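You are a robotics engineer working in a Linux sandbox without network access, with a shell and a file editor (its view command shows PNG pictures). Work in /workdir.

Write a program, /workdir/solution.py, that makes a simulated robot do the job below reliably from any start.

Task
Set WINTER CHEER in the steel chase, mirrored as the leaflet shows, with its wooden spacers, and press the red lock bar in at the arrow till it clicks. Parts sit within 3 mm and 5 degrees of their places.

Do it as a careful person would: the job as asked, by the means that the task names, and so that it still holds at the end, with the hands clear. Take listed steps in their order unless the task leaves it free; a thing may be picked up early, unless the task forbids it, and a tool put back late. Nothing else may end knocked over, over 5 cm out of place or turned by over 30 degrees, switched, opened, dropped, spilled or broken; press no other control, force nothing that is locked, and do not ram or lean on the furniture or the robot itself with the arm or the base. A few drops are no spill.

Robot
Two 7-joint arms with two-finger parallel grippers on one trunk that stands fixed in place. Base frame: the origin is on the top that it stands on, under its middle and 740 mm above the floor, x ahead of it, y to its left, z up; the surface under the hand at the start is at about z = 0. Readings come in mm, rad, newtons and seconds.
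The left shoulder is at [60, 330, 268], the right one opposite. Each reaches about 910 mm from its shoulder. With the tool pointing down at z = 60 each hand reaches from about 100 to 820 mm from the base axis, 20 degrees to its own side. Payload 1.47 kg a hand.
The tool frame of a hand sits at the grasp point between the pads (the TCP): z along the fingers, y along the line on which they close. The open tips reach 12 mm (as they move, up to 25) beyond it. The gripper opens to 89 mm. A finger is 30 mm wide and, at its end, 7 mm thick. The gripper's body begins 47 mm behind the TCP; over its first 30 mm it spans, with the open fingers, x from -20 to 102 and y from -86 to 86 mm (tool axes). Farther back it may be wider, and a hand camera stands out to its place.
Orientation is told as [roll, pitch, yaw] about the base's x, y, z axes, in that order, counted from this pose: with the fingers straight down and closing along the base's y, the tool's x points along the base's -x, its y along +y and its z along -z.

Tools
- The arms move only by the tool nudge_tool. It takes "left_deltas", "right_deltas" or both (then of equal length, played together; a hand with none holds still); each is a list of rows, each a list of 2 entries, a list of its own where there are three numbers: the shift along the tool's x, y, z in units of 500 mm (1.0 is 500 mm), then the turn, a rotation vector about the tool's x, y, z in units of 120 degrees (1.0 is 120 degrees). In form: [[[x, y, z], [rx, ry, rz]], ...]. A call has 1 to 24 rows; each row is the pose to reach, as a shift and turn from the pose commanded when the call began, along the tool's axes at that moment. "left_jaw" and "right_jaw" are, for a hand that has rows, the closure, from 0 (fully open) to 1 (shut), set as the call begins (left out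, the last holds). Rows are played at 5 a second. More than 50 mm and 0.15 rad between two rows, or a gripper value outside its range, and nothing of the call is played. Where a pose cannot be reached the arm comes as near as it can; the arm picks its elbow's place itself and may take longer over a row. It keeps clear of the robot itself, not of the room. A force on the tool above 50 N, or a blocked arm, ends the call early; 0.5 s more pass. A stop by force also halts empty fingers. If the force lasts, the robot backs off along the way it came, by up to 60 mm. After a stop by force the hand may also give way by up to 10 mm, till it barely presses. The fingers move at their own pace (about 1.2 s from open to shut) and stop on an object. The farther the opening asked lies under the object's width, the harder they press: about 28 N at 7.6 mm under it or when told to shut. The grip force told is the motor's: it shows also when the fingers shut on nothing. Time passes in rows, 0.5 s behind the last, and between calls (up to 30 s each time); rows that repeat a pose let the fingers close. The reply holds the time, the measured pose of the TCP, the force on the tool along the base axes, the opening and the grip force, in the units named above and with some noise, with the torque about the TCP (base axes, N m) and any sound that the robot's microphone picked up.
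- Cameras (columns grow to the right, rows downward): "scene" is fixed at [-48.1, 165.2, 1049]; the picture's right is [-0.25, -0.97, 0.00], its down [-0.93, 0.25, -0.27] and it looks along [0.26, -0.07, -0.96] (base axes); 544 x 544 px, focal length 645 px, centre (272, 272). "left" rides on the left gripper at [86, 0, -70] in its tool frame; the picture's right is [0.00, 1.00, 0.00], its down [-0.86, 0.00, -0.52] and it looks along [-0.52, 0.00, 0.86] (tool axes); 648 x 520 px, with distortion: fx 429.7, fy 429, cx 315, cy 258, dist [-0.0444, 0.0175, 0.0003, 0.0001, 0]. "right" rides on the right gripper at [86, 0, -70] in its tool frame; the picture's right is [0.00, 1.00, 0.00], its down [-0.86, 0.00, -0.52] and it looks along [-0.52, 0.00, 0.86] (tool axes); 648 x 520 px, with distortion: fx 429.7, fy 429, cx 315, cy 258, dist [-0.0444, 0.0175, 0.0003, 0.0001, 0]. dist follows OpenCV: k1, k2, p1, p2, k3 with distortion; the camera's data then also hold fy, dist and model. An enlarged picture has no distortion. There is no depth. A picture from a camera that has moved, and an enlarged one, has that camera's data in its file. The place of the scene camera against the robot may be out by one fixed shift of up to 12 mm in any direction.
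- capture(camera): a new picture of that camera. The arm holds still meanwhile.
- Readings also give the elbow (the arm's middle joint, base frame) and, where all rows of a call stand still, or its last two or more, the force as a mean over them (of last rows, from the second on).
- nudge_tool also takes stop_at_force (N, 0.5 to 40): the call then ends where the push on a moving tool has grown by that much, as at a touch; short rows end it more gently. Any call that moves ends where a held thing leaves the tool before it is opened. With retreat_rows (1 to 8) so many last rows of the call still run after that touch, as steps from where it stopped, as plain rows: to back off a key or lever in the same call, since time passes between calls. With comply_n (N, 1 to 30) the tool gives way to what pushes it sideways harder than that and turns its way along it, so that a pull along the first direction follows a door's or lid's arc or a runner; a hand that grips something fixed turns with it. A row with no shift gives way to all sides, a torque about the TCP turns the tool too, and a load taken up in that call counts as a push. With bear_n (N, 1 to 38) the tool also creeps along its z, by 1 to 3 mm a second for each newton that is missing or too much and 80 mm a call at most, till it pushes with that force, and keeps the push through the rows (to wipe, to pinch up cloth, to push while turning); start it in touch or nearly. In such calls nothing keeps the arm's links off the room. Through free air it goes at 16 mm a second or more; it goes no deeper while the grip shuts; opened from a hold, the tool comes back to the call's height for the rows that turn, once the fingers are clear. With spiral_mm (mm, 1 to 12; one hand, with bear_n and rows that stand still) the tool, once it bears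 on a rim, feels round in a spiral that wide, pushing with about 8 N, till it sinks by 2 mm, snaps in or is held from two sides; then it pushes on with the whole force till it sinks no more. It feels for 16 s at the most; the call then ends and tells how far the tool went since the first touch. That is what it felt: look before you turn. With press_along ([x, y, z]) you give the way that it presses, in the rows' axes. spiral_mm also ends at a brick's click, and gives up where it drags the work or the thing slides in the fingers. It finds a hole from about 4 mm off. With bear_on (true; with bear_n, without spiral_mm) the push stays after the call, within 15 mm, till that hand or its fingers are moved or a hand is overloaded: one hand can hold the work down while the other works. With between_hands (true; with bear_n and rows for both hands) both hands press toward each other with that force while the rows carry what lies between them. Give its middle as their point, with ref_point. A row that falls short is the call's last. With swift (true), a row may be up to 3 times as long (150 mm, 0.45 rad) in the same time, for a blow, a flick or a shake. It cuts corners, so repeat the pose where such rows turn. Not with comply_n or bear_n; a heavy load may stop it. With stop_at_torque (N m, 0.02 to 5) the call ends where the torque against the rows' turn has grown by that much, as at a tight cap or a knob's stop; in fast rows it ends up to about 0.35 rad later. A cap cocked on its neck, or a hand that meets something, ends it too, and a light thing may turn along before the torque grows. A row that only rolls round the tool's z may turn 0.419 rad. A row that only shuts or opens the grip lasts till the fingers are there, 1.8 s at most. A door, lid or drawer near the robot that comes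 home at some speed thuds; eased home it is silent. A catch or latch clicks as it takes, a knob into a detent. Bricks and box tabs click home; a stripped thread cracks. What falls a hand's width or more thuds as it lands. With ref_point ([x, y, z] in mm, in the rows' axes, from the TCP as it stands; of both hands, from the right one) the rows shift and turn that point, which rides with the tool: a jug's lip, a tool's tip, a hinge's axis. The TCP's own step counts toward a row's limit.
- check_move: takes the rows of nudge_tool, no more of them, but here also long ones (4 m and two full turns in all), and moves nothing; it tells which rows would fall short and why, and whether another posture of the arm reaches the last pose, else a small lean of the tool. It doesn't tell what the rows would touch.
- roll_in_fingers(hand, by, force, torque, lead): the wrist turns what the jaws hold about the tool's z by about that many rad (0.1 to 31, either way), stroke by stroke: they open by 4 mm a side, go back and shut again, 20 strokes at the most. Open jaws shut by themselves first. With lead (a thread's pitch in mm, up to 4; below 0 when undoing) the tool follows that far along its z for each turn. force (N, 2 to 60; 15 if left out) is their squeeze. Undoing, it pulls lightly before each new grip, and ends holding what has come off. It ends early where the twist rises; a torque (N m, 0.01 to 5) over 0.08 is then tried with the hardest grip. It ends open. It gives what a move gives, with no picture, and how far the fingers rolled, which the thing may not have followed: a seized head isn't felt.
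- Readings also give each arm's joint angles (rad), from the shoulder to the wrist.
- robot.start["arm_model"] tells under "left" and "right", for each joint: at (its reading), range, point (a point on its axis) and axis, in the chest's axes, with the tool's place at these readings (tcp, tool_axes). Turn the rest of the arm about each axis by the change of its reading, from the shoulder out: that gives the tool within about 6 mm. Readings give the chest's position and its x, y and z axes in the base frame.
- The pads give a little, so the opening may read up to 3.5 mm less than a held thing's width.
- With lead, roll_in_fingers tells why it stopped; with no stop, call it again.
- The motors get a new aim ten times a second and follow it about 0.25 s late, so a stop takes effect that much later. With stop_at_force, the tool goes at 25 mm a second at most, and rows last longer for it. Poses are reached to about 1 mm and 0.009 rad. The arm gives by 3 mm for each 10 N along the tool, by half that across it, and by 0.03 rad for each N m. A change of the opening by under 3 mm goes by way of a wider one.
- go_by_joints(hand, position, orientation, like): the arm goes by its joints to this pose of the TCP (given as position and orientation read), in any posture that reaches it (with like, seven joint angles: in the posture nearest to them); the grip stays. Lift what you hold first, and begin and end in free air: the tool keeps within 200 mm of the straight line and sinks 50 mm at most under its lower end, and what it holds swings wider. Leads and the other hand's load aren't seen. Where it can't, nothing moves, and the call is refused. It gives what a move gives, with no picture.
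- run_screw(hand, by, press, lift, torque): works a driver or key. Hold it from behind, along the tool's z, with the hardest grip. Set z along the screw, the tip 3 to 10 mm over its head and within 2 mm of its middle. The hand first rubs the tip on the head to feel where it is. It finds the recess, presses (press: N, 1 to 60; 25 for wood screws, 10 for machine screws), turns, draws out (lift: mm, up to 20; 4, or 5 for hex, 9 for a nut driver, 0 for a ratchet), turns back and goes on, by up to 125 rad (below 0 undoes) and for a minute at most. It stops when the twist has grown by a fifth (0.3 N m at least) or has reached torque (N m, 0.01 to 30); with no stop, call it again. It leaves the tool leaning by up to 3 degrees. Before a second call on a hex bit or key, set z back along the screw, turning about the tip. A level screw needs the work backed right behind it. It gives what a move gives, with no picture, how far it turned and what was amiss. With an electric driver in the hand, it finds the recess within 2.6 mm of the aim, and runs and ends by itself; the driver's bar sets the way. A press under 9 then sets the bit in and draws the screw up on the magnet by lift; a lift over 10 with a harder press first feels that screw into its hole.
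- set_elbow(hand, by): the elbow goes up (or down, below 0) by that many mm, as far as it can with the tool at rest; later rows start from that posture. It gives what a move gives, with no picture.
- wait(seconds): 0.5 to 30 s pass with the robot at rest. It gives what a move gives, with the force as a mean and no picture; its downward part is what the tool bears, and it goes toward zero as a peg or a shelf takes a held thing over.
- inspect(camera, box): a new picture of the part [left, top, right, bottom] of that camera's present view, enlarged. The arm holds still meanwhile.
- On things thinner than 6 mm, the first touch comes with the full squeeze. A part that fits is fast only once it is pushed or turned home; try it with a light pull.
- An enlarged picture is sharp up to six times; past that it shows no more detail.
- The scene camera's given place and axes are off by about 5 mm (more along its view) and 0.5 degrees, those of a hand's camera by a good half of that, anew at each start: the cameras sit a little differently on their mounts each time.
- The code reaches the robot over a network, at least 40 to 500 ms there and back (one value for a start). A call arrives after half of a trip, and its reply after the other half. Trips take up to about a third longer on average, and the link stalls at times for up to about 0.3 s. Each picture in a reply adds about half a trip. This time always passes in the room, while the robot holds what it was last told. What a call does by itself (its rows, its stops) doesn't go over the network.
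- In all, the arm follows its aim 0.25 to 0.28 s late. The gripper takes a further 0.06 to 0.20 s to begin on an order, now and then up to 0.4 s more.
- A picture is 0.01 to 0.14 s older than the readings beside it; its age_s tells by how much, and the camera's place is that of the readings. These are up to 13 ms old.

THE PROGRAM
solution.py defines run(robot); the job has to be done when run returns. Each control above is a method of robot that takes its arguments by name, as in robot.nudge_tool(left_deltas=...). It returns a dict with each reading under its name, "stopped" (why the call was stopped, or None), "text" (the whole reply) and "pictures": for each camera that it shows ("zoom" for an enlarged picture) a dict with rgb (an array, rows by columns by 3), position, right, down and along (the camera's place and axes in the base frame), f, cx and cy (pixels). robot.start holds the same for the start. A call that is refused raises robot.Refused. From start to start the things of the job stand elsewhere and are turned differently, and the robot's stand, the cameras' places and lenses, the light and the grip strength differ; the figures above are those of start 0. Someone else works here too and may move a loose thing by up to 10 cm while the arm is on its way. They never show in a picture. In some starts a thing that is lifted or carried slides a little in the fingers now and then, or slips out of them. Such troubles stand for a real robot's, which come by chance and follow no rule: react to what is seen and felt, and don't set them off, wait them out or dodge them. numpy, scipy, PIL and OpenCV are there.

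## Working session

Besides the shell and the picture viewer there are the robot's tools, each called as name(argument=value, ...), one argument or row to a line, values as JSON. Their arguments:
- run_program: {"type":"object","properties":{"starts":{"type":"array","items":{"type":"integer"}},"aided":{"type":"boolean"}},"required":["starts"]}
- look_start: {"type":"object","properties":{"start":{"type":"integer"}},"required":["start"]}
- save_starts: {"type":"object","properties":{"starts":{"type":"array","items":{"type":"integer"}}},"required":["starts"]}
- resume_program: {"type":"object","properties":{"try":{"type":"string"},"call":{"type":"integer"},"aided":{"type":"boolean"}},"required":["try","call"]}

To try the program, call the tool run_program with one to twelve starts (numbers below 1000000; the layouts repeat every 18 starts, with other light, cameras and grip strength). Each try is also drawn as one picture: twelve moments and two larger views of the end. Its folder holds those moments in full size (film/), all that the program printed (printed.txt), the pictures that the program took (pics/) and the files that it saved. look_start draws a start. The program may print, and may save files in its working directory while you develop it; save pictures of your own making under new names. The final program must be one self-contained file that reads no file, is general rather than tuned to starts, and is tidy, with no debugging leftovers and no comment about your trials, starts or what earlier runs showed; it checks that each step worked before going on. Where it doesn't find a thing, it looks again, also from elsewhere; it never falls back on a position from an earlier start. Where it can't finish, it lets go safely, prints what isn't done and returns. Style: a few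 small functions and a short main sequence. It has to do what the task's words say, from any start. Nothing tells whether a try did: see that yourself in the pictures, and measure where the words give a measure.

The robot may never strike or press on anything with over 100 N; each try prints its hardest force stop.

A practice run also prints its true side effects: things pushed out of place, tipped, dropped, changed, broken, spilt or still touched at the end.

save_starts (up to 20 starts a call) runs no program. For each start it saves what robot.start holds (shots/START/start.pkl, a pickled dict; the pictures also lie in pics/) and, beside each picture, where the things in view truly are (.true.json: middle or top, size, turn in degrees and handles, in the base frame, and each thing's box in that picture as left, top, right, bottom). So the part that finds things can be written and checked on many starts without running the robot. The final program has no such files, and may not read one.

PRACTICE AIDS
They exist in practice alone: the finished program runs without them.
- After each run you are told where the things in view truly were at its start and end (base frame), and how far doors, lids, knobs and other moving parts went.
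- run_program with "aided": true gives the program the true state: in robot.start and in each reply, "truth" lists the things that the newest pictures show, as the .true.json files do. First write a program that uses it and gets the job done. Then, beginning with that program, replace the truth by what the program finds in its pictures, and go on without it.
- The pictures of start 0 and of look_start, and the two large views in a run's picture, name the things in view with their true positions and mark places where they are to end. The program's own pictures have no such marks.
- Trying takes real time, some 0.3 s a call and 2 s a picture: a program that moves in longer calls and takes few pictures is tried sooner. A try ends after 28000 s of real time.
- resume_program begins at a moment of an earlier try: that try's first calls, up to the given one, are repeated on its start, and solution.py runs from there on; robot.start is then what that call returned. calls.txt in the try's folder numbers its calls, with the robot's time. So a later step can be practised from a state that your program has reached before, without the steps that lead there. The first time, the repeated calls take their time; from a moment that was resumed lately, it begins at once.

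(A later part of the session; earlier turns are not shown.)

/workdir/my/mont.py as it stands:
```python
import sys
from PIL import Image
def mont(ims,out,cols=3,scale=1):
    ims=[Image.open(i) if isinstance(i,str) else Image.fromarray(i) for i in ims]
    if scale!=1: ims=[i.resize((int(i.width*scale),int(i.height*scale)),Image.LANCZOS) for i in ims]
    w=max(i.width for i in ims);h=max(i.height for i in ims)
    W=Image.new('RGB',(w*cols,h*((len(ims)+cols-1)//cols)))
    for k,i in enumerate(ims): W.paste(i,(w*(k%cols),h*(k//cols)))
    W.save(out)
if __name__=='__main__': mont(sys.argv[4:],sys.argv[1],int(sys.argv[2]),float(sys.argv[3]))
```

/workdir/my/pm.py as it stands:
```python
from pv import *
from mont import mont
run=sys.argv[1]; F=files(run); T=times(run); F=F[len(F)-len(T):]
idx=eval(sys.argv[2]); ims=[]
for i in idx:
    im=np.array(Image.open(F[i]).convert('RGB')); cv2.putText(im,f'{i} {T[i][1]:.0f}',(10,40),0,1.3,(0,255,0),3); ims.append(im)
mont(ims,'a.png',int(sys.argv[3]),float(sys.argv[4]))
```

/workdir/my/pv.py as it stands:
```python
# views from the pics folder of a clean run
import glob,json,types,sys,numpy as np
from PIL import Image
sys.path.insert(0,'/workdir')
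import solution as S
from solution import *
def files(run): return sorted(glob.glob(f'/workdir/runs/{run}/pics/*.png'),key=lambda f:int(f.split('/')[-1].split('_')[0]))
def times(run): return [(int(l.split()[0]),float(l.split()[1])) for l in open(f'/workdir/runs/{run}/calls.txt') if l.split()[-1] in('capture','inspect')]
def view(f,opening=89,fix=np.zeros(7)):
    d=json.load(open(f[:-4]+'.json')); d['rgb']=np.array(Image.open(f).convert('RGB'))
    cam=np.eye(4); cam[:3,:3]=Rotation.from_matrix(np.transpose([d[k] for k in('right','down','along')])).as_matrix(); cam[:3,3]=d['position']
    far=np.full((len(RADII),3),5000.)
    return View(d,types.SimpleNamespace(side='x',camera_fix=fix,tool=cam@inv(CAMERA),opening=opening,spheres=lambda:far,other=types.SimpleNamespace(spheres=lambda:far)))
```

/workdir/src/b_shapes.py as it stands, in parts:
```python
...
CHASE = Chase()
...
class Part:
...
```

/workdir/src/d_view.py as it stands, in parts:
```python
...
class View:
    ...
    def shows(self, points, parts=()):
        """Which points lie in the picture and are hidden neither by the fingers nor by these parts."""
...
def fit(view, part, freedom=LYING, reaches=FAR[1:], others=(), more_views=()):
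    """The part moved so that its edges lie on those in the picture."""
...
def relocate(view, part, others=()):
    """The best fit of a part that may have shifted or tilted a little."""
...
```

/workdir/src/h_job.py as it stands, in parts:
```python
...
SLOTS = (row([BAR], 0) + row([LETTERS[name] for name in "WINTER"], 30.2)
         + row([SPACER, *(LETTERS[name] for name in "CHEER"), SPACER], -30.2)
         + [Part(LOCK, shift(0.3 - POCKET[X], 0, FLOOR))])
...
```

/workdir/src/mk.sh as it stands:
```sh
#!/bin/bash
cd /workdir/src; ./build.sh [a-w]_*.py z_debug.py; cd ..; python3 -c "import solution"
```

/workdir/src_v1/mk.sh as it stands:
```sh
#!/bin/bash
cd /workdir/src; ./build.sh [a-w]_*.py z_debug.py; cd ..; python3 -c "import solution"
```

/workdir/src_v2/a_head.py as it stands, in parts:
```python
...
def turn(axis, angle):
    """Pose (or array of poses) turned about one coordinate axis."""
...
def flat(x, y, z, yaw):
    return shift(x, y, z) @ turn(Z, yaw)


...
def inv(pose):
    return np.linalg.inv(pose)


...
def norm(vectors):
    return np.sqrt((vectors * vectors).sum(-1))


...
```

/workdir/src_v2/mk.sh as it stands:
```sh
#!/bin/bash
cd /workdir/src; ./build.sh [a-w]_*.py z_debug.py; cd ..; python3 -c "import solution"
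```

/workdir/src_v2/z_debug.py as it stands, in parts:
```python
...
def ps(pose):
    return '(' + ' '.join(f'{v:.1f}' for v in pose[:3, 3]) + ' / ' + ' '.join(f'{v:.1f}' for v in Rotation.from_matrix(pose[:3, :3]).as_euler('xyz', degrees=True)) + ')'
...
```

run_program(
  starts=[157,158,159,160,161,162,163,164,165,166,167,168],
)

```text
start 157: the program ran to its end; ended at 716 s after 531 calls; force stops 0; side effects: none; picture: runs/033_start157/film.png
truly, at the start (base frame, mm): steel chase middle [221.0, -82.0, 7.0], turned -8.0 degrees; letter w block middle [390.0, -253.0, 12.0], turned 164.0 degrees; letter i block middle [369.0, -135.0, 12.0], turned 9.0 degrees; letter n block middle [334.0, 78.0, 12.0], turned -176.0 degrees; letter t block middle [486.0, -38.0, 12.0], turned 156.0 degrees; letter e block middle [380.0, 15.0, 12.0], turned -4.0 degrees; letter r block middle [390.0, -439.0, 10.0], turned 166.0 degrees; spacing block middle [214.0, 204.0, 9.0], turned 72.0 degrees; letter c block middle [313.0, -369.0, 10.0], turned -91.0 degrees; letter h block middle [352.0, 223.0, 12.0], turned 58.0 degrees; letter e block middle [452.0, 207.0, 12.0], turned 117.0 degrees; letter e block middle [294.0, -317.0, 12.0], turned -80.0 degrees; letter r block middle [472.0, 125.0, 12.0], turned -154.0 degrees; spacing block middle [227.0, -292.0, 9.0], turned -71.0 degrees; spacing bar middle [429.0, -10.0, 8.0], turned -90.0 degrees; lock bar middle [375.0, 288.0, 10.0], turned -84.0 degrees
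truly, at the end (base frame, mm): steel chase middle [221.0, -82.0, 7.0], turned -8.0 degrees; letter w block middle [290.0, -60.0, 20.0], turned -8.0 degrees; letter i block middle [263.0, -57.0, 19.0], turned -8.0 degrees; letter n block middle [243.0, -54.0, 19.0], turned -8.0 degrees; letter t block middle [218.0, -51.0, 19.0], turned -8.0 degrees; letter e block middle [195.0, -48.0, 18.0], turned -8.0 degrees; letter r block middle [176.0, -106.0, 18.0], turned -8.0 degrees; spacing block middle [295.0, -123.0, 17.0], turned -7.0 degrees; letter c block middle [274.0, -120.0, 19.0], turned -7.0 degrees; letter h block middle [248.0, -117.0, 19.0], turned -8.0 degrees; letter e block middle [224.0, -113.0, 19.0], turned -8.0 degrees; letter e block middle [201.0, -111.0, 19.0], turned -8.0 degrees; letter r block middle [170.0, -45.0, 18.0], turned -8.0 degrees; spacing block middle [156.0, -104.0, 15.0], turned 172.0 degrees; spacing bar middle [229.0, -83.0, 15.0], turned 173.0 degrees; lock bar middle [136.0, -71.0, 16.0], turned -7.0 degrees

start 158: the program ran to its end; ended at 880 s after 639 calls; force stops 0; side effects: none; picture: runs/033_start158/film.png
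truly, at the start (base frame, mm): steel chase middle [223.0, -163.0, 7.0], turned -1.0 degrees; letter w block middle [210.0, -549.0, 10.0], turned -98.0 degrees; letter i block middle [297.0, -43.0, 12.0], turned 36.0 degrees; letter n block middle [224.0, -25.0, 12.0], turned -153.0 degrees; letter t block middle [372.0, -432.0, 12.0], turned 138.0 degrees; letter e block middle [429.0, 50.0, 12.0], turned -49.0 degrees; letter r block middle [231.0, -454.0, 12.0], turned 49.0 degrees; spacing block middle [365.0, -257.0, 9.0], turned -60.0 degrees; letter c block middle [454.0, -437.0, 11.0], turned 102.0 degrees; letter h block middle [101.0, -56.0, 10.0], turned -103.0 degrees; letter e block middle [183.0, 56.0, 12.0], turned 79.0 degrees; letter e block middle [427.0, -266.0, 12.0], turned -41.0 degrees; letter r block middle [111.0, 29.0, 10.0], turned 12.0 degrees; spacing block middle [42.0, -462.0, 7.0], turned 65.0 degrees; spacing bar middle [377.0, -95.0, 8.0], turned 102.0 degrees; lock bar middle [382.0, 124.0, 10.0], turned -88.0 degrees
truly, at the end (base frame, mm): steel chase middle [223.0, -163.0, 7.0], turned -1.0 degrees; letter w block middle [289.0, -133.0, 20.0], turned -1.0 degrees; letter i block middle [261.0, -133.0, 19.0], turned 179.0 degrees; letter n block middle [241.0, -132.0, 19.0], turned -1.0 degrees; letter t block middle [216.0, -132.0, 19.0], turned -1.0 degrees; letter e block middle [207.0, -193.0, 19.0], turned -1.0 degrees; letter r block middle [168.0, -131.0, 18.0], turned -1.0 degrees; spacing block middle [301.0, -195.0, 17.0], turned 179.0 degrees; letter c block middle [280.0, -195.0, 19.0], turned -1.0 degrees; letter h block middle [254.0, -193.0, 19.0], turned -1.0 degrees; letter e block middle [229.0, -193.0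, 19.0], turned -1.0 degrees; letter e block middle [192.0, -132.0, 18.0], turned -1.0 degrees; letter r block middle [181.0, -192.0, 18.0], turned -1.0 degrees; spacing block middle [161.0, -192.0, 15.0], turned -1.0 degrees; spacing bar middle [231.0, -163.0, 15.0], turned -1.0 degrees; lock bar middle [137.0, -161.0, 16.0], turned -1.0 degrees

start 159: the program ran to its end; ended at 964 s after 594 calls; force stops 0; side effects: none; picture: runs/033_start159/film.png
truly, at the start (base frame, mm): steel chase middle [210.0, -71.0, 7.0], turned 147.0 degrees; letter w block middle [485.0, -265.0, 12.0], turned 145.0 degrees; letter i block middle [517.0, 267.0, 10.0], turned -46.0 degrees; letter n block middle [411.0, 120.0, 12.0], turned 104.0 degrees; letter t block middle [487.0, 142.0, 12.0], turned 11.0 degrees; letter e block middle [396.0, 192.0, 12.0], turned -64.0 degrees; letter r block middle [247.0, -292.0, 12.0], turned 112.0 degrees; spacing block middle [466.0, 318.0, 9.0], turned -82.0 degrees; letter c block middle [232.0, 92.0, 12.0], turned 176.0 degrees; letter h block middle [482.0, -18.0, 12.0], turned -59.0 degrees; letter e block middle [358.0, 124.0, 12.0], turned -7.0 degrees; letter e block middle [211.0, -223.0, 11.0], turned 143.0 degrees; letter r block middle [201.0, 293.0, 11.0], turned 117.0 degrees; spacing block middle [339.0, -292.0, 9.0], turned -16.0 degrees; spacing bar middle [387.0, -56.0, 8.0], turned -114.0 degrees; lock bar middle [389.0, 276.0, 10.0], turned -90.0 degrees
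truly, at the end (base frame, mm): steel chase middle [210.0, -71.0, 7.0], turned 147.0 degrees; letter w block middle [139.0, -61.0, 18.0], turned 147.0 degrees; letter i block middle [161.0, -76.0, 18.0], turned -33.0 degrees; letter n block middle [178.0, -87.0, 19.0], turned 147.0 degrees; letter t block middle [200.0, -101.0, 19.0], turned 147.0 degrees; letter e block middle [219.0, -114.0, 19.0], turned 147.0 degrees; letter r block middle [240.0, -127.0, 19.0], turned 147.0 degrees; spacing block middle [161.0, -3.0, 15.0], turned -33.0 degrees; letter c block middle [178.0, -15.0, 18.0], turned 147.0 degrees; letter h block middle [200.0, -29.0, 18.0], turned 147.0 degrees; letter e block middle [221.0, -42.0, 19.0], turned 147.0 degrees; letter e block middle [240.0, -54.0, 19.0], turned 147.0 degrees; letter r block middle [260.0, -68.0, 19.0], turned 147.0 degrees; spacing block middle [278.0, -80.0, 17.0], turned -33.0 degrees; spacing bar middle [203.0, -67.0, 15.0], turned -33.0 degrees; lock bar middle [282.0, -118.0, 18.0], turned 147.0 degrees

start 160: the program ran to its end; ended at 1038 s after 704 calls; force stops 0; side effects: none; picture: runs/033_start160/film.png
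truly, at the start (base frame, mm): steel chase middle [278.0, -55.0, 7.0], turned 1.0 degrees; letter w block middle [423.0, -256.0, 12.0], turned -149.0 degrees; letter i block middle [202.0, 163.0, 11.0], turned 101.0 degrees; letter n block middle [261.0, -161.0, 12.0], turned -107.0 degrees; letter t block middle [177.0, -256.0, 10.0], turned 155.0 degrees; letter e block middle [370.0, 311.0, 12.0], turned -100.0 degrees; letter r block middle [513.0, -357.0, 10.0], turned 44.0 degrees; spacing block middle [536.0, 193.0, 7.0], turned -5.0 degrees; letter c block middle [220.0, -358.0, 11.0], turned 132.0 degrees; letter h block middle [420.0, 194.0, 12.0], turned -95.0 degrees; letter e block middle [367.0, 141.0, 12.0], turned 48.0 degrees; letter e block middle [429.0, -385.0, 10.0], turned -4.0 degrees; letter r block middle [265.0, 58.0, 12.0], turned 164.0 degrees; spacing block middle [175.0, -191.0, 7.0], turned 67.0 degrees; spacing bar middle [419.0, -3.0, 8.0], turned -91.0 degrees; lock bar middle [369.0, 262.0, 10.0], turned -89.0 degrees
truly, at the end (base frame, mm): steel chase middle [278.0, -55.0, 7.0], turned 1.0 degrees; letter w block middle [343.0, -24.0, 20.0], turned 1.0 degrees; letter i block middle [316.0, -24.0, 19.0], turned -179.0 degrees; letter n block middle [296.0, -24.0, 19.0], turned 1.0 degrees; letter t block middle [271.0, -25.0, 19.0], turned 1.0 degrees; letter e block middle [262.0, -85.0, 19.0], turned 1.0 degrees; letter r block middle [238.0, -86.0, 18.0], turned 1.0 degrees; spacing block middle [217.0, -87.0, 15.0], turned -179.0 degrees; letter c block middle [337.0, -84.0, 22.0], turned 1.0 degrees; letter h block middle [310.0, -86.0, 19.0], turned 0.0 degrees; letter e block middle [286.0, -85.0, 19.0], turned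 0.0 degrees; letter e block middle [247.0, -25.0, 18.0], turned 1.0 degrees; letter r block middle [223.0, -25.0, 18.0], turned 1.0 degrees; spacing block middle [357.0, -85.0, 17.0], turned 1.0 degrees; spacing bar middle [287.0, -55.0, 15.0], turned -179.0 degrees; lock bar middle [193.0, -56.0, 16.0], turned 1.0 degrees

start 161: the program ran to its end; ended at 995 s after 668 calls; force stops 0; side effects: none; picture: runs/033_start161/film.png
truly, at the start (base frame, mm): steel chase middle [250.0, -5.0, 8.0], turned -79.0 degrees; letter w block middle [87.0, -204.0, 10.0], turned 10.0 degrees; letter i block middle [422.0, 81.0, 12.0], turned 57.0 degrees; letter n block middle [290.0, -300.0, 11.0], turned 66.0 degrees; letter t block middle [429.0, -240.0, 12.0], turned -176.0 degrees; letter e block middle [340.0, 250.0, 12.0], turned 96.0 degrees; letter r block middle [372.0, -173.0, 12.0], turned 62.0 degrees; spacing block middle [405.0, 272.0, 9.0], turned -123.0 degrees; letter c block middle [148.0, 175.0, 10.0], turned 19.0 degrees; letter h block middle [273.0, 153.0, 12.0], turned 139.0 degrees; letter e block middle [115.0, 244.0, 10.0], turned -50.0 degrees; letter e block middle [88.0, -133.0, 10.0], turned -179.0 degrees; letter r block middle [62.0, 119.0, 10.0], turned -120.0 degrees; spacing block middle [304.0, -150.0, 9.0], turned 64.0 degrees; spacing bar middle [369.0, 59.0, 8.0], turned 87.0 degrees; lock bar middle [402.0, 348.0, 10.0], turned -101.0 degrees
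truly, at the end (base frame, mm): steel chase middle [250.0, -5.0, 8.0], turned -79.0 degrees; letter w block middle [292.0, -64.0, 20.0], turned -79.0 degrees; letter i block middle [287.0, -37.0, 20.0], turned -79.0 degrees; letter n block middle [283.0, -17.0, 20.0], turned -79.0 degrees; letter t block middle [279.0, 8.0, 20.0], turned -79.0 degrees; letter e block middle [274.0, 31.0, 20.0], turned -79.0 degrees; letter r block middle [213.0, 29.0, 20.0], turned -79.0 degrees; spacing block middle [235.0, -88.0, 17.0], turned 101.0 degrees; letter c block middle [231.0, -68.0, 20.0], turned -79.0 degrees; letter h block middle [226.0, -42.0, 20.0], turned -79.0 degrees; letter e block middle [217.0, 5.0, 20.0], turned -79.0 degrees; letter e block middle [221.0, -18.0, 20.0], turned -79.0 degrees; letter r block middle [270.0, 55.0, 20.0], turned -79.0 degrees; spacing block middle [209.0, 50.0, 17.0], turned -79.0 degrees; spacing bar middle [252.0, -13.0, 16.0], turned -79.0 degrees; lock bar middle [234.0, 79.0, 18.0], turned -79.0 degrees

start 162: the program ran to its end; ended at 822 s after 548 calls; force stops 1, the hardest at 50 N; side effects: none; picture: runs/033_start162/film.png
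truly, at the start (base frame, mm): steel chase middle [321.0, 0.0, 8.0], turned -89.0 degrees; letter w block middle [443.0, -65.0, 12.0], turned 94.0 degrees; letter n block middle [79.0, -114.0, 10.0], turned -92.0 degrees; letter t block middle [193.0, -28.0, 10.0], turned 134.0 degrees; letter e block middle [105.0, 48.0, 10.0], turned 87.0 degrees; letter r block middle [363.0, -199.0, 12.0], turned 58.0 degrees; spacing block middle [202.0, 149.0, 8.0], turned 85.0 degrees; letter c block middle [428.0, -214.0, 12.0], turned -97.0 degrees; letter h block middle [193.0, 210.0, 10.0], turned 82.0 degrees; letter e block middle [449.0, 380.0, 12.0], turned 70.0 degrees; letter e block middle [312.0, -317.0, 10.0], turned 76.0 degrees; letter r block middle [469.0, 237.0, 12.0], turned -2.0 degrees; spacing block middle [183.0, -142.0, 7.0], turned 77.0 degrees; spacing bar middle [329.0, 143.0, 8.0], turned -179.0 degrees; lock bar middle [378.0, 269.0, 10.0], turned -21.0 degrees; shadow box lid middle [332.0, 457.0, 17.0], turned 0.0 degrees
truly, at the end (base frame, mm): steel chase middle [321.0, 0.0, 8.0], turned -89.0 degrees; letter w block middle [352.0, -65.0, 20.0], turned -89.0 degrees; letter i block middle [352.0, -37.0, 20.0], turned 91.0 degrees; letter n block middle [352.0, -17.0, 20.0], turned -89.0 degrees; letter t block middle [351.0, 8.0, 20.0], turned -89.0 degrees; letter e block middle [290.0, 16.0, 20.0], turned -90.0 degrees; letter r block middle [351.0, 56.0, 20.0], turned -89.0 degrees; spacing block middle [292.0, -78.0, 17.0], turned -89.0 degrees; letter c block middle [292.0, -58.0, 20.0], turned -89.0 degrees; letter h block middle [291.0, -32.0, 20.0], turned -89.0 degrees; letter e block middle [291.0, -7.0, 20.0], turned -89.0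 degrees; letter e block middle [351.0, 32.0, 20.0], turned -89.0 degrees; letter r block middle [290.0, 40.0, 20.0], turned -90.0 degrees; spacing block middle [289.0, 61.0, 17.0], turned -89.0 degrees; spacing bar middle [321.0, -8.0, 16.0], turned 91.0 degrees; lock bar middle [319.0, 86.0, 18.0], turned -89.0 degrees

start 163: the program ran to its end; ended at 903 s after 634 calls; force stops 0; side effects: none; picture: runs/033_start163/film.png
truly, at the start (base frame, mm): steel chase middle [274.0, -6.0, 8.0], turned -91.0 degrees; letter w block middle [387.0, -276.0, 12.0], turned -81.0 degrees; letter i block middle [174.0, 151.0, 12.0], turned 142.0 degrees; letter n block middle [159.0, -29.0, 11.0], turned 85.0 degrees; letter t block middle [149.0, -113.0, 11.0], turned -130.0 degrees; letter e block middle [502.0, 243.0, 10.0], turned 37.0 degrees; letter r block middle [278.0, -197.0, 12.0], turned 170.0 degrees; spacing block middle [145.0, 41.0, 7.0], turned -135.0 degrees; letter c block middle [77.0, -91.0, 10.0], turned -83.0 degrees; letter h block middle [437.0, 64.0, 12.0], turned -47.0 degrees; letter e block middle [399.0, 288.0, 12.0], turned 67.0 degrees; letter e block middle [157.0, -286.0, 11.0], turned 61.0 degrees; letter r block middle [91.0, -18.0, 10.0], turned 64.0 degrees; spacing block middle [176.0, -421.0, 7.0], turned 107.0 degrees; spacing bar middle [403.0, -55.0, 8.0], turned -70.0 degrees; lock bar middle [338.0, 187.0, 10.0], turned 129.0 degrees
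truly, at the end (base frame, mm): steel chase middle [274.0, -6.0, 8.0], turned -91.0 degrees; letter w block middle [304.0, -72.0, 20.0], turned -91.0 degrees; letter i block middle [304.0, -45.0, 20.0], turned 89.0 degrees; letter n block middle [305.0, -24.0, 20.0], turned -91.0 degrees; letter t block middle [305.0, 1.0, 20.0], turned -91.0 degrees; letter e block middle [244.0, -12.0, 20.0], turned -91.0 degrees; letter r block middle [307.0, 49.0, 20.0], turned -91.0 degrees; spacing block middle [243.0, -83.0, 17.0], turned 89.0 degrees; letter c block middle [244.0, -63.0, 20.0], turned -91.0 degrees; letter h block middle [243.0, -37.0, 20.0], turned -91.0 degrees; letter e block middle [306.0, 24.0, 20.0], turned -91.0 degrees; letter e block middle [244.0, 11.0, 20.0], turned -91.0 degrees; letter r block middle [245.0, 36.0, 20.0], turned -90.0 degrees; spacing block middle [246.0, 56.0, 17.0], turned -91.0 degrees; spacing bar middle [275.0, -14.0, 16.0], turned 89.0 degrees; lock bar middle [276.0, 80.0, 18.0], turned -91.0 degrees

start 164: the program ran to its end; ended at 803 s after 506 calls; force stops 0; side effects: none; picture: runs/033_start164/film.png
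truly, at the start (base frame, mm): steel chase middle [315.0, 32.0, 8.0], turned -91.0 degrees; letter w block middle [355.0, -153.0, 12.0], turned -80.0 degrees; letter i block middle [520.0, 378.0, 10.0], turned -133.0 degrees; letter n block middle [114.0, -51.0, 10.0], turned 19.0 degrees; letter t block middle [184.0, 119.0, 10.0], turned -174.0 degrees; letter e block middle [193.0, 227.0, 10.0], turned 166.0 degrees; letter r block middle [277.0, -337.0, 10.0], turned -180.0 degrees; spacing block middle [415.0, 225.0, 9.0], turned -36.0 degrees; letter c block middle [200.0, -166.0, 11.0], turned 92.0 degrees; letter h block middle [465.0, -59.0, 12.0], turned -87.0 degrees; letter e block middle [465.0, 295.0, 12.0], turned -131.0 degrees; letter e block middle [467.0, 97.0, 12.0], turned 131.0 degrees; letter r block middle [350.0, 178.0, 12.0], turned 33.0 degrees; spacing block middle [251.0, -284.0, 9.0], turned -80.0 degrees; spacing bar middle [414.0, 46.0, 8.0], turned -91.0 degrees; lock bar middle [374.0, 327.0, 10.0], turned 131.0 degrees
truly, at the end (base frame, mm): steel chase middle [315.0, 32.0, 8.0], turned -91.0 degrees; letter w block middle [344.0, -34.0, 20.0], turned -91.0 degrees; letter i block middle [345.0, -7.0, 20.0], turned 89.0 degrees; letter n block middle [345.0, 13.0, 20.0], turned -91.0 degrees; letter t block middle [346.0, 38.0, 20.0], turned -91.0 degrees; letter e block middle [346.0, 62.0, 20.0], turned -91.0 degrees; letter r block middle [286.0, 73.0, 20.0], turned -92.0 degrees; spacing block middle [283.0, -46.0, 17.0], turned 89.0 degrees; letter c block middle [283.0, -26.0, 20.0], turned -91.0 degrees; letter h block middle [285.0, 1.0, 20.0], turned -91.0 degrees; letter e block middle [285.0, 48.0, 20.0],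 turned -91.0 degrees; letter e block middle [285.0, 25.0, 20.0], turned -91.0 degrees; letter r block middle [347.0, 87.0, 20.0], turned -91.0 degrees; spacing block middle [287.0, 94.0, 17.0], turned 89.0 degrees; spacing bar middle [315.0, 24.0, 16.0], turned 89.0 degrees; lock bar middle [317.0, 117.0, 18.0], turned -91.0 degrees

start 165: the program ran to its end; ended at 882 s after 589 calls; force stops 0; side effects: none; picture: runs/033_start165/film.png
truly, at the start (base frame, mm): steel chase middle [262.0, 40.0, 8.0], turned -90.0 degrees; letter w block middle [525.0, -276.0, 10.0], turned 71.0 degrees; letter i block middle [201.0, -108.0, 12.0], turned 107.0 degrees; letter n block middle [324.0, -310.0, 11.0], turned -16.0 degrees; letter t block middle [109.0, -36.0, 10.0], turned -172.0 degrees; letter e block middle [340.0, 206.0, 12.0], turned -171.0 degrees; letter r block middle [182.0, -235.0, 12.0], turned -85.0 degrees; spacing block middle [198.0, 197.0, 9.0], turned 60.0 degrees; letter c block middle [278.0, -240.0, 12.0], turned 4.0 degrees; letter h block middle [417.0, 123.0, 12.0], turned 29.0 degrees; letter e block middle [481.0, 309.0, 10.0], turned -109.0 degrees; letter e block middle [385.0, -258.0, 12.0], turned 155.0 degrees; letter r block middle [66.0, 119.0, 10.0], turned -76.0 degrees; spacing block middle [414.0, 51.0, 9.0], turned 144.0 degrees; spacing bar middle [365.0, 43.0, 8.0], turned -88.0 degrees; lock bar middle [348.0, 353.0, 10.0], turned 97.0 degrees
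truly, at the end (base frame, mm): steel chase middle [262.0, 40.0, 8.0], turned -90.0 degrees; letter w block middle [293.0, -25.0, 20.0], turned -90.0 degrees; letter i block middle [293.0, 2.0, 20.0], turned 90.0 degrees; letter n block middle [293.0, 22.0, 20.0], turned 90.0 degrees; letter t block middle [293.0, 47.0, 20.0], turned -90.0 degrees; letter e block middle [293.0, 71.0, 20.0], turned -90.0 degrees; letter r block middle [293.0, 95.0, 20.0], turned -90.0 degrees; spacing block middle [232.0, -38.0, 17.0], turned -90.0 degrees; letter c block middle [232.0, -18.0, 20.0], turned -90.0 degrees; letter h block middle [233.0, 8.0, 20.0], turned -90.0 degrees; letter e block middle [232.0, 56.0, 20.0], turned -90.0 degrees; letter e block middle [232.0, 33.0, 20.0], turned -90.0 degrees; letter r block middle [232.0, 80.0, 20.0], turned -90.0 degrees; spacing block middle [232.0, 102.0, 17.0], turned -90.0 degrees; spacing bar middle [263.0, 32.0, 16.0], turned 90.0 degrees; lock bar middle [262.0, 125.0, 18.0], turned -90.0 degrees

start 166: the program ran to its end; ended at 780 s after 539 calls; force stops 0; side effects: none; picture: runs/033_start166/film.png
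truly, at the start (base frame, mm): steel chase middle [312.0, -10.0, 8.0], turned -90.0 degrees; letter w block middle [175.0, -66.0, 10.0], turned 74.0 degrees; letter i block middle [442.0, -106.0, 12.0], turned 16.0 degrees; letter n block middle [82.0, -61.0, 10.0], turned -152.0 degrees; letter t block middle [125.0, -152.0, 10.0], turned 80.0 degrees; letter e block middle [152.0, 8.0, 10.0], turned 149.0 degrees; letter r block middle [318.0, -307.0, 12.0], turned 111.0 degrees; spacing block middle [478.0, 183.0, 9.0], turned -21.0 degrees; letter c block middle [341.0, -407.0, 10.0], turned 83.0 degrees; letter h block middle [213.0, 129.0, 11.0], turned 85.0 degrees; letter e block middle [132.0, 62.0, 10.0], turned 90.0 degrees; letter e block middle [359.0, -158.0, 12.0], turned 79.0 degrees; letter r block middle [491.0, -13.0, 12.0], turned 4.0 degrees; spacing block middle [560.0, -345.0, 7.0], turned -85.0 degrees; spacing bar middle [427.0, 104.0, 8.0], turned -92.0 degrees; lock bar middle [378.0, 248.0, 10.0], turned -54.0 degrees
truly, at the end (base frame, mm): steel chase middle [312.0, -10.0, 8.0], turned -90.0 degrees; letter w block middle [343.0, -75.0, 20.0], turned -90.0 degrees; letter i block middle [343.0, -48.0, 20.0], turned 90.0 degrees; letter n block middle [343.0, -28.0, 20.0], turned -90.0 degrees; letter t block middle [343.0, -2.0, 20.0], turned -90.0 degrees; letter e block middle [281.0, -17.0, 20.0], turned -90.0 degrees; letter r block middle [343.0, 46.0, 20.0], turned -90.0 degrees; spacing block middle [282.0, 52.0, 17.0], turned 90.0 degrees; letter c block middle [282.0, -68.0, 20.0], turned -90.0 degrees; letter h block middle [282.0, -42.0, 20.0], turned -90.0 degrees; letter e block middle [282.0, 6.0, 20.0], turned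 -90.0 degrees; letter e block middle [343.0, 21.0, 20.0], turned -90.0 degrees; letter r block middle [281.0, 30.0, 20.0], turned -90.0 degrees; spacing block middle [282.0, -88.0, 17.0], turned 90.0 degrees; spacing bar middle [313.0, -18.0, 16.0], turned 90.0 degrees; lock bar middle [312.0, 76.0, 18.0], turned -90.0 degrees

start 167: the program ran to its end; ended at 892 s after 596 calls; force stops 0; side effects: none; picture: runs/033_start167/film.png
truly, at the start (base frame, mm): steel chase middle [259.0, -42.0, 8.0], turned -96.0 degrees; letter w block middle [441.0, -377.0, 12.0], turned 2.0 degrees; letter i block middle [386.0, 202.0, 12.0], turned 77.0 degrees; letter n block middle [432.0, -155.0, 12.0], turned 101.0 degrees; letter t block middle [136.0, -258.0, 10.0], turned 57.0 degrees; letter e block middle [66.0, -73.0, 10.0], turned -82.0 degrees; letter r block middle [277.0, -251.0, 12.0], turned -176.0 degrees; spacing block middle [495.0, 200.0, 7.0], turned 65.0 degrees; letter c block middle [128.0, -66.0, 10.0], turned -174.0 degrees; letter h block middle [433.0, 40.0, 12.0], turned 136.0 degrees; letter e block middle [301.0, 166.0, 12.0], turned 82.0 degrees; letter e block middle [299.0, -191.0, 12.0], turned 71.0 degrees; letter r block middle [136.0, 83.0, 10.0], turned -134.0 degrees; spacing block middle [366.0, -402.0, 8.0], turned -58.0 degrees; spacing bar middle [369.0, -29.0, 8.0], turned -93.0 degrees; lock bar middle [354.0, 252.0, 10.0], turned 89.0 degrees
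truly, at the end (base frame, mm): steel chase middle [259.0, -42.0, 8.0], turned -96.0 degrees; letter w block middle [284.0, -110.0, 20.0], turned -96.0 degrees; letter i block middle [286.0, -83.0, 20.0], turned 85.0 degrees; letter n block middle [288.0, -63.0, 20.0], turned -96.0 degrees; letter t block middle [291.0, -37.0, 20.0], turned -96.0 degrees; letter e block middle [231.0, -23.0, 20.0], turned -95.0 degrees; letter r block middle [295.0, 11.0, 20.0], turned -96.0 degrees; spacing block middle [235.0, 22.0, 17.0], turned -96.0 degrees; letter c block middle [225.0, -97.0, 20.0], turned -95.0 degrees; letter h block middle [226.0, -70.0, 20.0], turned -95.0 degrees; letter e block middle [293.0, -14.0, 20.0], turned -96.0 degrees; letter e block middle [229.0, -46.0, 20.0], turned -95.0 degrees; letter r block middle [233.0, 1.0, 20.0], turned -95.0 degrees; spacing block middle [222.0, -117.0, 17.0], turned 85.0 degrees; spacing bar middle [259.0, -50.0, 16.0], turned 84.0 degrees; lock bar middle [268.0, 43.0, 18.0], turned -96.0 degrees

start 168: the program ran to its end; ended at 1106 s after 735 calls; force stops 0; side effects: none; picture: runs/033_start168/film.png
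truly, at the start (base frame, mm): steel chase middle [313.0, 11.0, 8.0], turned -83.0 degrees; letter w block middle [355.0, -148.0, 12.0], turned 163.0 degrees; letter i block middle [110.0, -17.0, 10.0], turned -11.0 degrees; letter n block middle [287.0, -356.0, 11.0], turned -3.0 degrees; letter t block middle [222.0, -169.0, 12.0], turned 134.0 degrees; letter e block middle [495.0, 362.0, 12.0], turned 67.0 degrees; letter r block middle [386.0, -234.0, 12.0], turned 138.0 degrees; spacing block middle [419.0, 107.0, 9.0], turned 177.0 degrees; letter c block middle [131.0, -164.0, 10.0], turned -103.0 degrees; letter h block middle [446.0, -33.0, 12.0], turned -6.0 degrees; letter e block middle [358.0, 181.0, 12.0], turned -32.0 degrees; letter e block middle [481.0, -116.0, 12.0], turned -124.0 degrees; letter r block middle [285.0, 213.0, 12.0], turned -2.0 degrees; spacing block middle [176.0, -238.0, 7.0], turned -57.0 degrees; spacing bar middle [485.0, 119.0, 8.0], turned 101.0 degrees; lock bar middle [465.0, 254.0, 10.0], turned -82.0 degrees
truly, at the end (base frame, mm): steel chase middle [313.0, 11.0, 8.0], turned -83.0 degrees; letter w block middle [351.0, -50.0, 20.0], turned -83.0 degrees; letter i block middle [348.0, -23.0, 20.0], turned 97.0 degrees; letter n block middle [345.0, -3.0, 20.0], turned -83.0 degrees; letter t block middle [342.0, 22.0, 20.0], turned -83.0 degrees; letter e block middle [284.0, 0.0, 20.0], turned -83.0 degrees; letter r block middle [278.0, 47.0, 20.0], turned -83.0 degrees; spacing block middle [293.0, -71.0, 17.0], turned 97.0 degrees; letter c block middle [290.0, -51.0, 20.0], turned -83.0 degrees; letter h block middle [287.0, -25.0, 20.0], turned -83.0 degrees; letter e block middle [339.0, 45.0, 20.0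], turned -83.0 degrees; letter e block middle [281.0, 22.0, 20.0], turned -83.0 degrees; letter r block middle [336.0, 69.0, 20.0], turned -83.0 degrees; spacing block middle [275.0, 68.0, 17.0], turned 95.0 degrees; spacing bar middle [314.0, 3.0, 16.0], turned -83.0 degrees; lock bar middle [302.0, 96.0, 18.0], turned -83.0 degrees
```

```bash
cd /workdir/runs; for d in 033_*; do echo $d: $(cat $d/printed.txt); done; cd ../my; python3 - <<'EOF'
from pv import *
for run in ('033_start160','033_start162'):
    F=files(run); T=times(run); print(run,len(F),len(T))
EOF
ls ../runs/033_start160/film
```

```text
033_start157:
033_start158:
033_start159:
033_start160:
033_start161:
033_start162:
033_start163:
033_start164:
033_start165:
033_start166:
033_start167:
033_start168:
033_start160 188 185
033_start162 149 146
00_0s.png
01_50s.png
02_91s.png
03_123s.png
04_175s.png
05_244s.png
06_337s.png
07_469s.png
08_649s.png
09_759s.png
10_909s.png
11_1038s.png
```

```bash
cd /workdir/my; python3 pm.py 033_start160 "range(181,185)" 2 1.2
```

```text
(no output)
```

View /workdir/my/a.png

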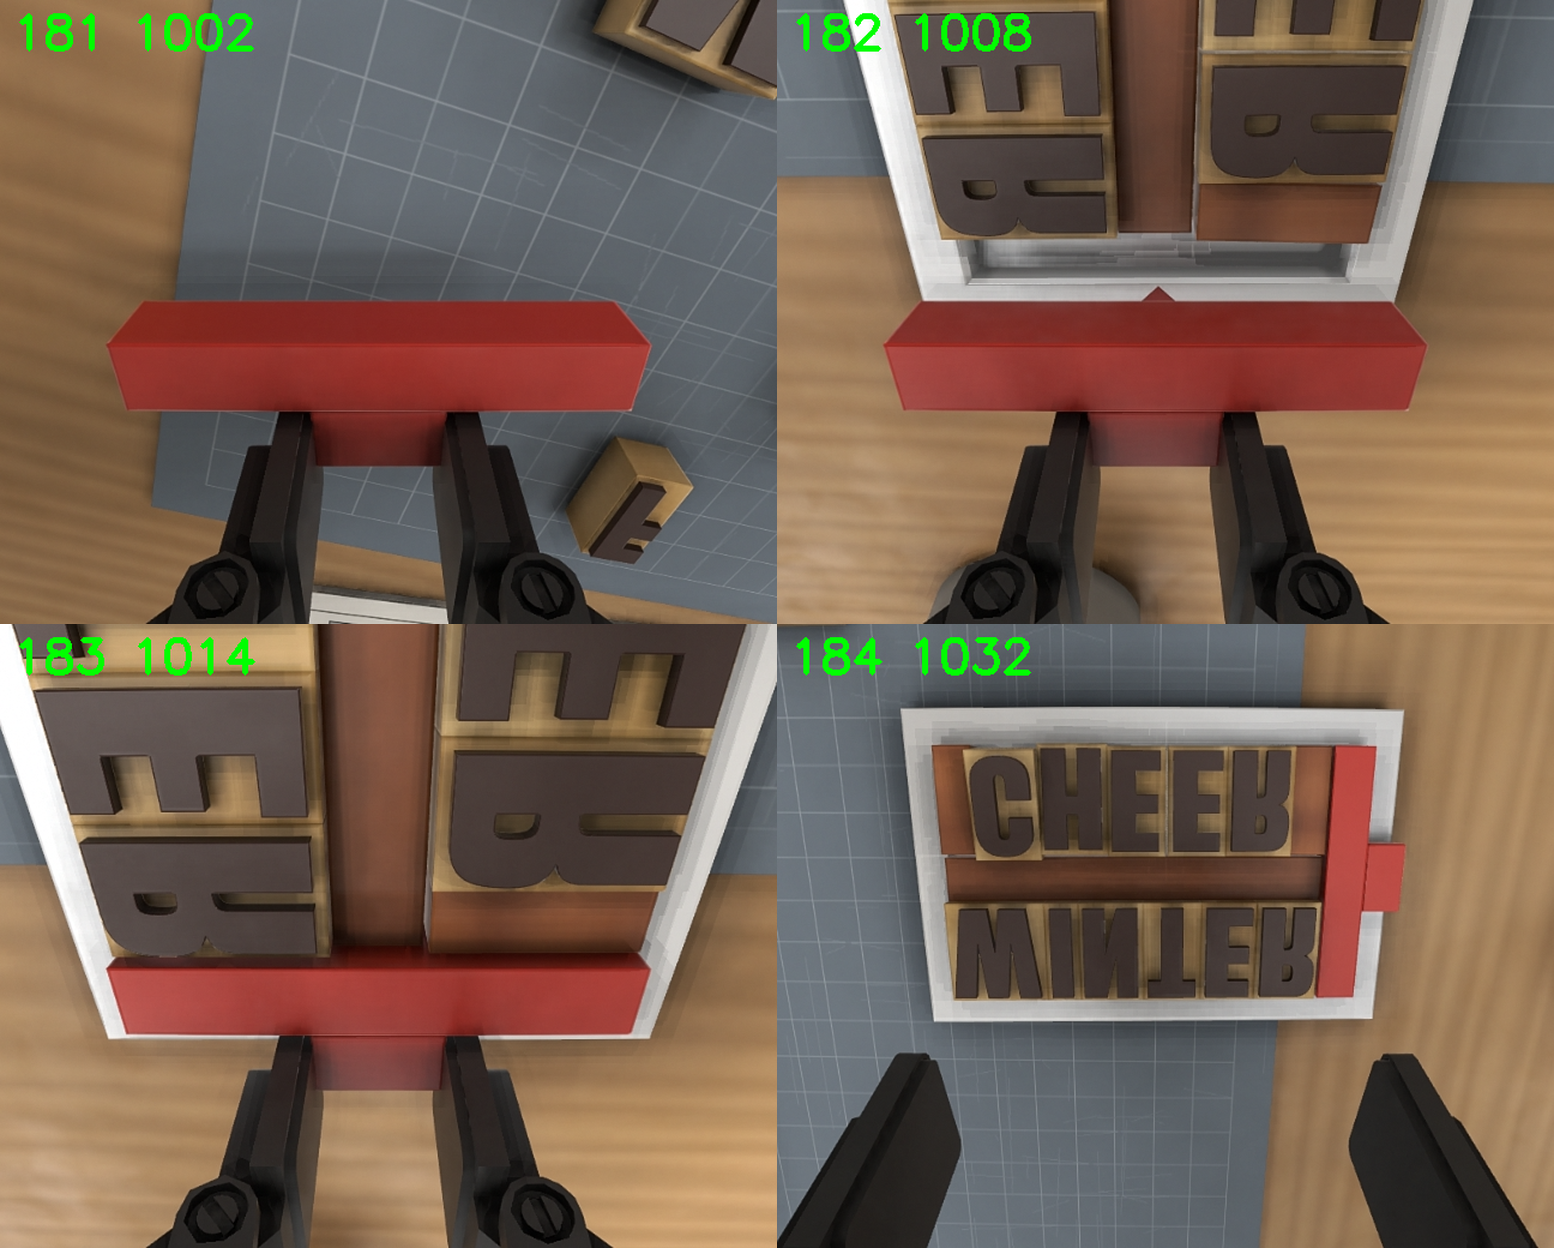

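```bash
cd /workdir/my; python3 pm.py 033_start160 "range(132,180)" 8 0.36
```

```text
(no output)
```

View /workdir/my/a.png

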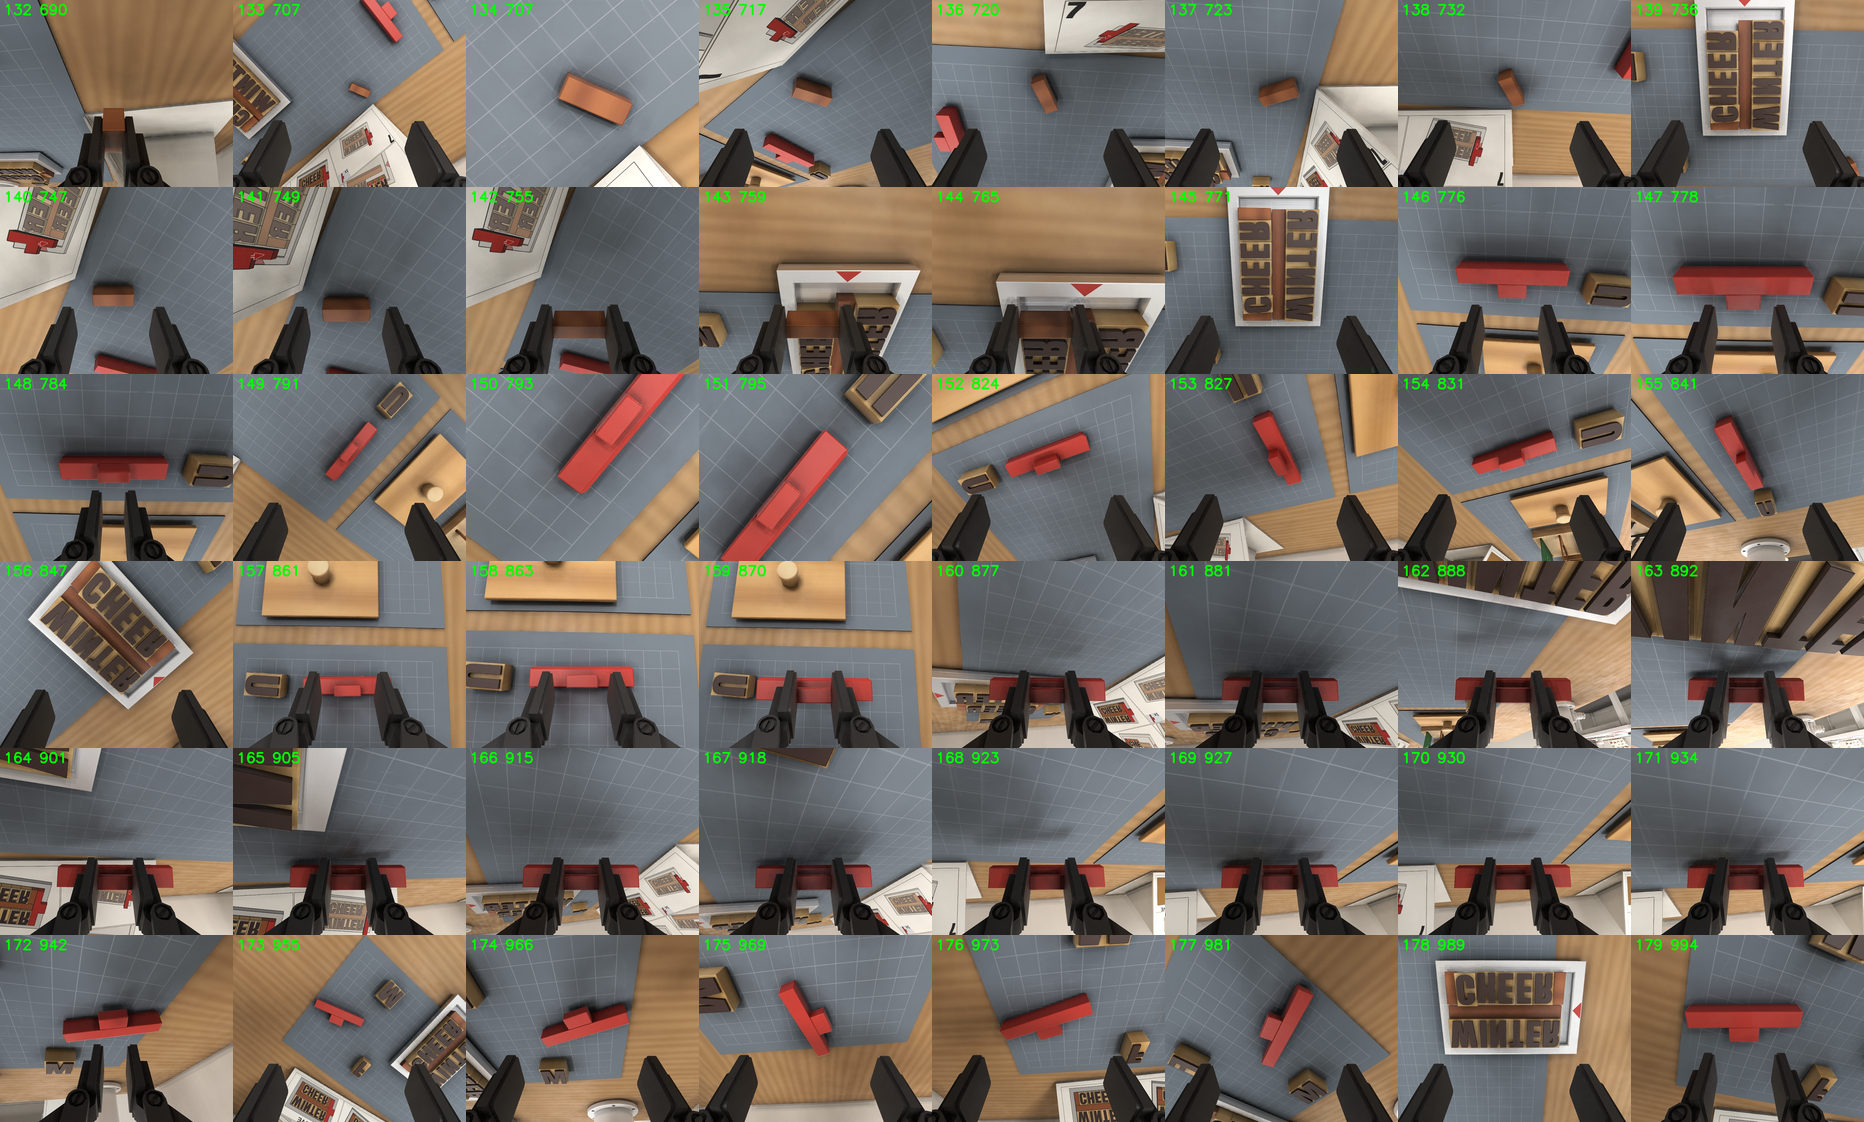

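```bash
cd /workdir/src; ./mk.sh; cd ../my; cat > t46.py <<'EOF'
from pv import *
run='033_start160'; F=files(run); T=times(run); F=F[len(F)-len(T):]
ch0=Part(CHASE,flat(278,-55,-1,np.radians(1))@turn(Y,-0.012))
for i,f in enumerate(F):
    if 'zoom' in f or i<45: continue
    v=view(f)
    if not (200<norm(v.eye-ch0.top)<290) or v.shows(ch0.outline).mean()<0.7: continue
    ch=fit(v,ch0,(9,9,3,.03,.03,.3),(6,4,2.5,1.6,1,.7))
    if ch.support<0.6: continue
    P=[Part(s.shape,ch.pose@s.pose) for s in SLOTS[:-1]]
    out=[]
    for n in (1,8,9):
        p=relocate(v,P[n],[ch]+P[:n])
        out.append(f"{p.shape.name}{ps(inv(P[n].pose)@p.pose)} {p.score:.2f}")
    print(i,T[i],*out)
for i in (162,163,165): print(i, view(F[i]).eye, ps(view(F[i]).tool))
EOF
python3 t46.py
```

```text
47 (116, 207.6) W(-4.6 -5.5 -0.8 / -4.8 9.6 1.1) 0.24 C(12.3 3.9 -0.1 / 5.2 -3.5 1.0) 0.28 H(5.0 3.9 -1.3 / 6.6 0.7 -0.8) 0.20
53 (140, 237.7) W(-0.2 0.6 -1.1 / 0.2 -0.2 -0.1) 0.94 C(8.1 4.2 -0.8 / 5.1 5.2 4.1) 0.28 H(1.7 5.6 0.5 / 8.3 6.0 -1.4) 0.24
59 (165, 268.4) W(-0.4 0.5 -0.7 / 0.0 0.0 -0.1) 0.93 C(8.4 4.0 -2.0 / 5.0 6.4 4.0) 0.27 H(-5.9 5.1 -0.7 / 7.7 2.0 -0.4) 0.20
65 (191, 302.0) W(-0.2 0.3 0.1 / 0.0 0.3 -0.2) 0.94 C(9.5 3.9 -0.2 / 4.9 4.7 -1.4) 0.22 H(3.5 3.4 1.7 / 4.3 -27.2 0.7) 0.18
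68 (203, 316.7) W(-0.4 0.4 -0.2 / 0.1 0.5 -0.2) 0.95 C(11.3 2.9 -0.9 / 1.3 0.6 0.2) 0.27 H(-2.9 4.3 -0.1 / 7.0 13.9 -1.2) 0.19
74 (229, 352.7) W(-0.3 0.4 -0.3 / -0.2 0.9 -0.3) 0.94 C(12.3 3.4 -0.7 / 3.2 -2.1 0.9) 0.27 H(1.5 4.0 -1.6 / 6.3 -1.5 0.7) 0.17
80 (258, 391.2) W(-0.3 0.1 0.1 / -0.2 0.9 -0.0) 0.95 C(12.0 3.5 -0.8 / 4.0 -2.1 0.4) 0.29 H(7.0 4.5 -1.0 / 8.7 5.1 -0.2) 0.19
86 (282, 423.2) W(-0.3 0.5 -0.0 / 0.8 1.2 0.1) 0.94 C(11.7 4.0 -0.3 / 5.3 -1.1 1.2) 0.27 H(5.6 1.6 -0.7 / 1.5 23.8 -0.1) 0.33
92 (309, 459.3) W(-0.4 0.2 -0.0 / -0.3 1.2 -0.0) 0.94 C(0.9 4.3 -1.0 / 7.8 -7.2 0.8) 0.30 H(1.2 3.3 -1.6 / 3.6 -0.8 0.2) 0.19
117 (408, 589.2) W(-0.6 0.7 0.0 / 0.5 1.4 0.2) 0.94 C(1.6 0.3 3.2 / -4.8 -4.1 1.0) 0.90 H(-0.3 2.6 0.4 / 8.1 1.6 0.6) 0.90
123 (436, 626.7) W(-0.6 0.5 0.2 / 0.6 1.2 0.2) 0.94 C(1.0 -0.1 3.0 / -5.2 -2.8 0.8) 0.93 H(0.8 -0.9 -0.1 / -0.7 -1.9 0.0) 0.91
129 (465, 668.6) W(0.1 0.6 -0.4 / 0.2 0.5 0.1) 0.94 C(0.5 -0.8 2.9 / -7.6 -0.5 0.2) 0.95 H(0.0 -0.7 -0.5 / -0.6 1.1 -0.5) 0.93
139 (513, 736.4) W(-0.2 0.8 -0.2 / 1.2 1.0 0.2) 0.90 C(-0.2 -2.0 3.8 / -10.7 -0.2 -0.7) 0.92 H(1.1 -0.3 -0.4 / 1.2 -2.0 -0.3) 0.91
156 (578, 846.6) W(-0.1 0.6 -0.3 / -0.1 0.9 0.0) 0.93 C(0.2 -1.0 2.9 / -8.2 0.4 -0.1) 0.95 H(1.6 -0.8 -0.4 / -0.9 -3.0 -0.3) 0.95
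162 [307.1 -57.  108.2] (273.0 44.8 80.3 / 173.7 24.4 -75.6)
163 [305.6 -56.8  71.8] (272.5 45.3 43.9 / 173.4 24.4 -76.4)
165 [309.2  -1.9  72.8] (411.0 32.0 44.7 / 171.6 24.1 -167.1)
```

```bash
cd /workdir/my; python3 pm.py 033_start160 "range(92,124)" 8 0.36
```

```text
(no output)
```

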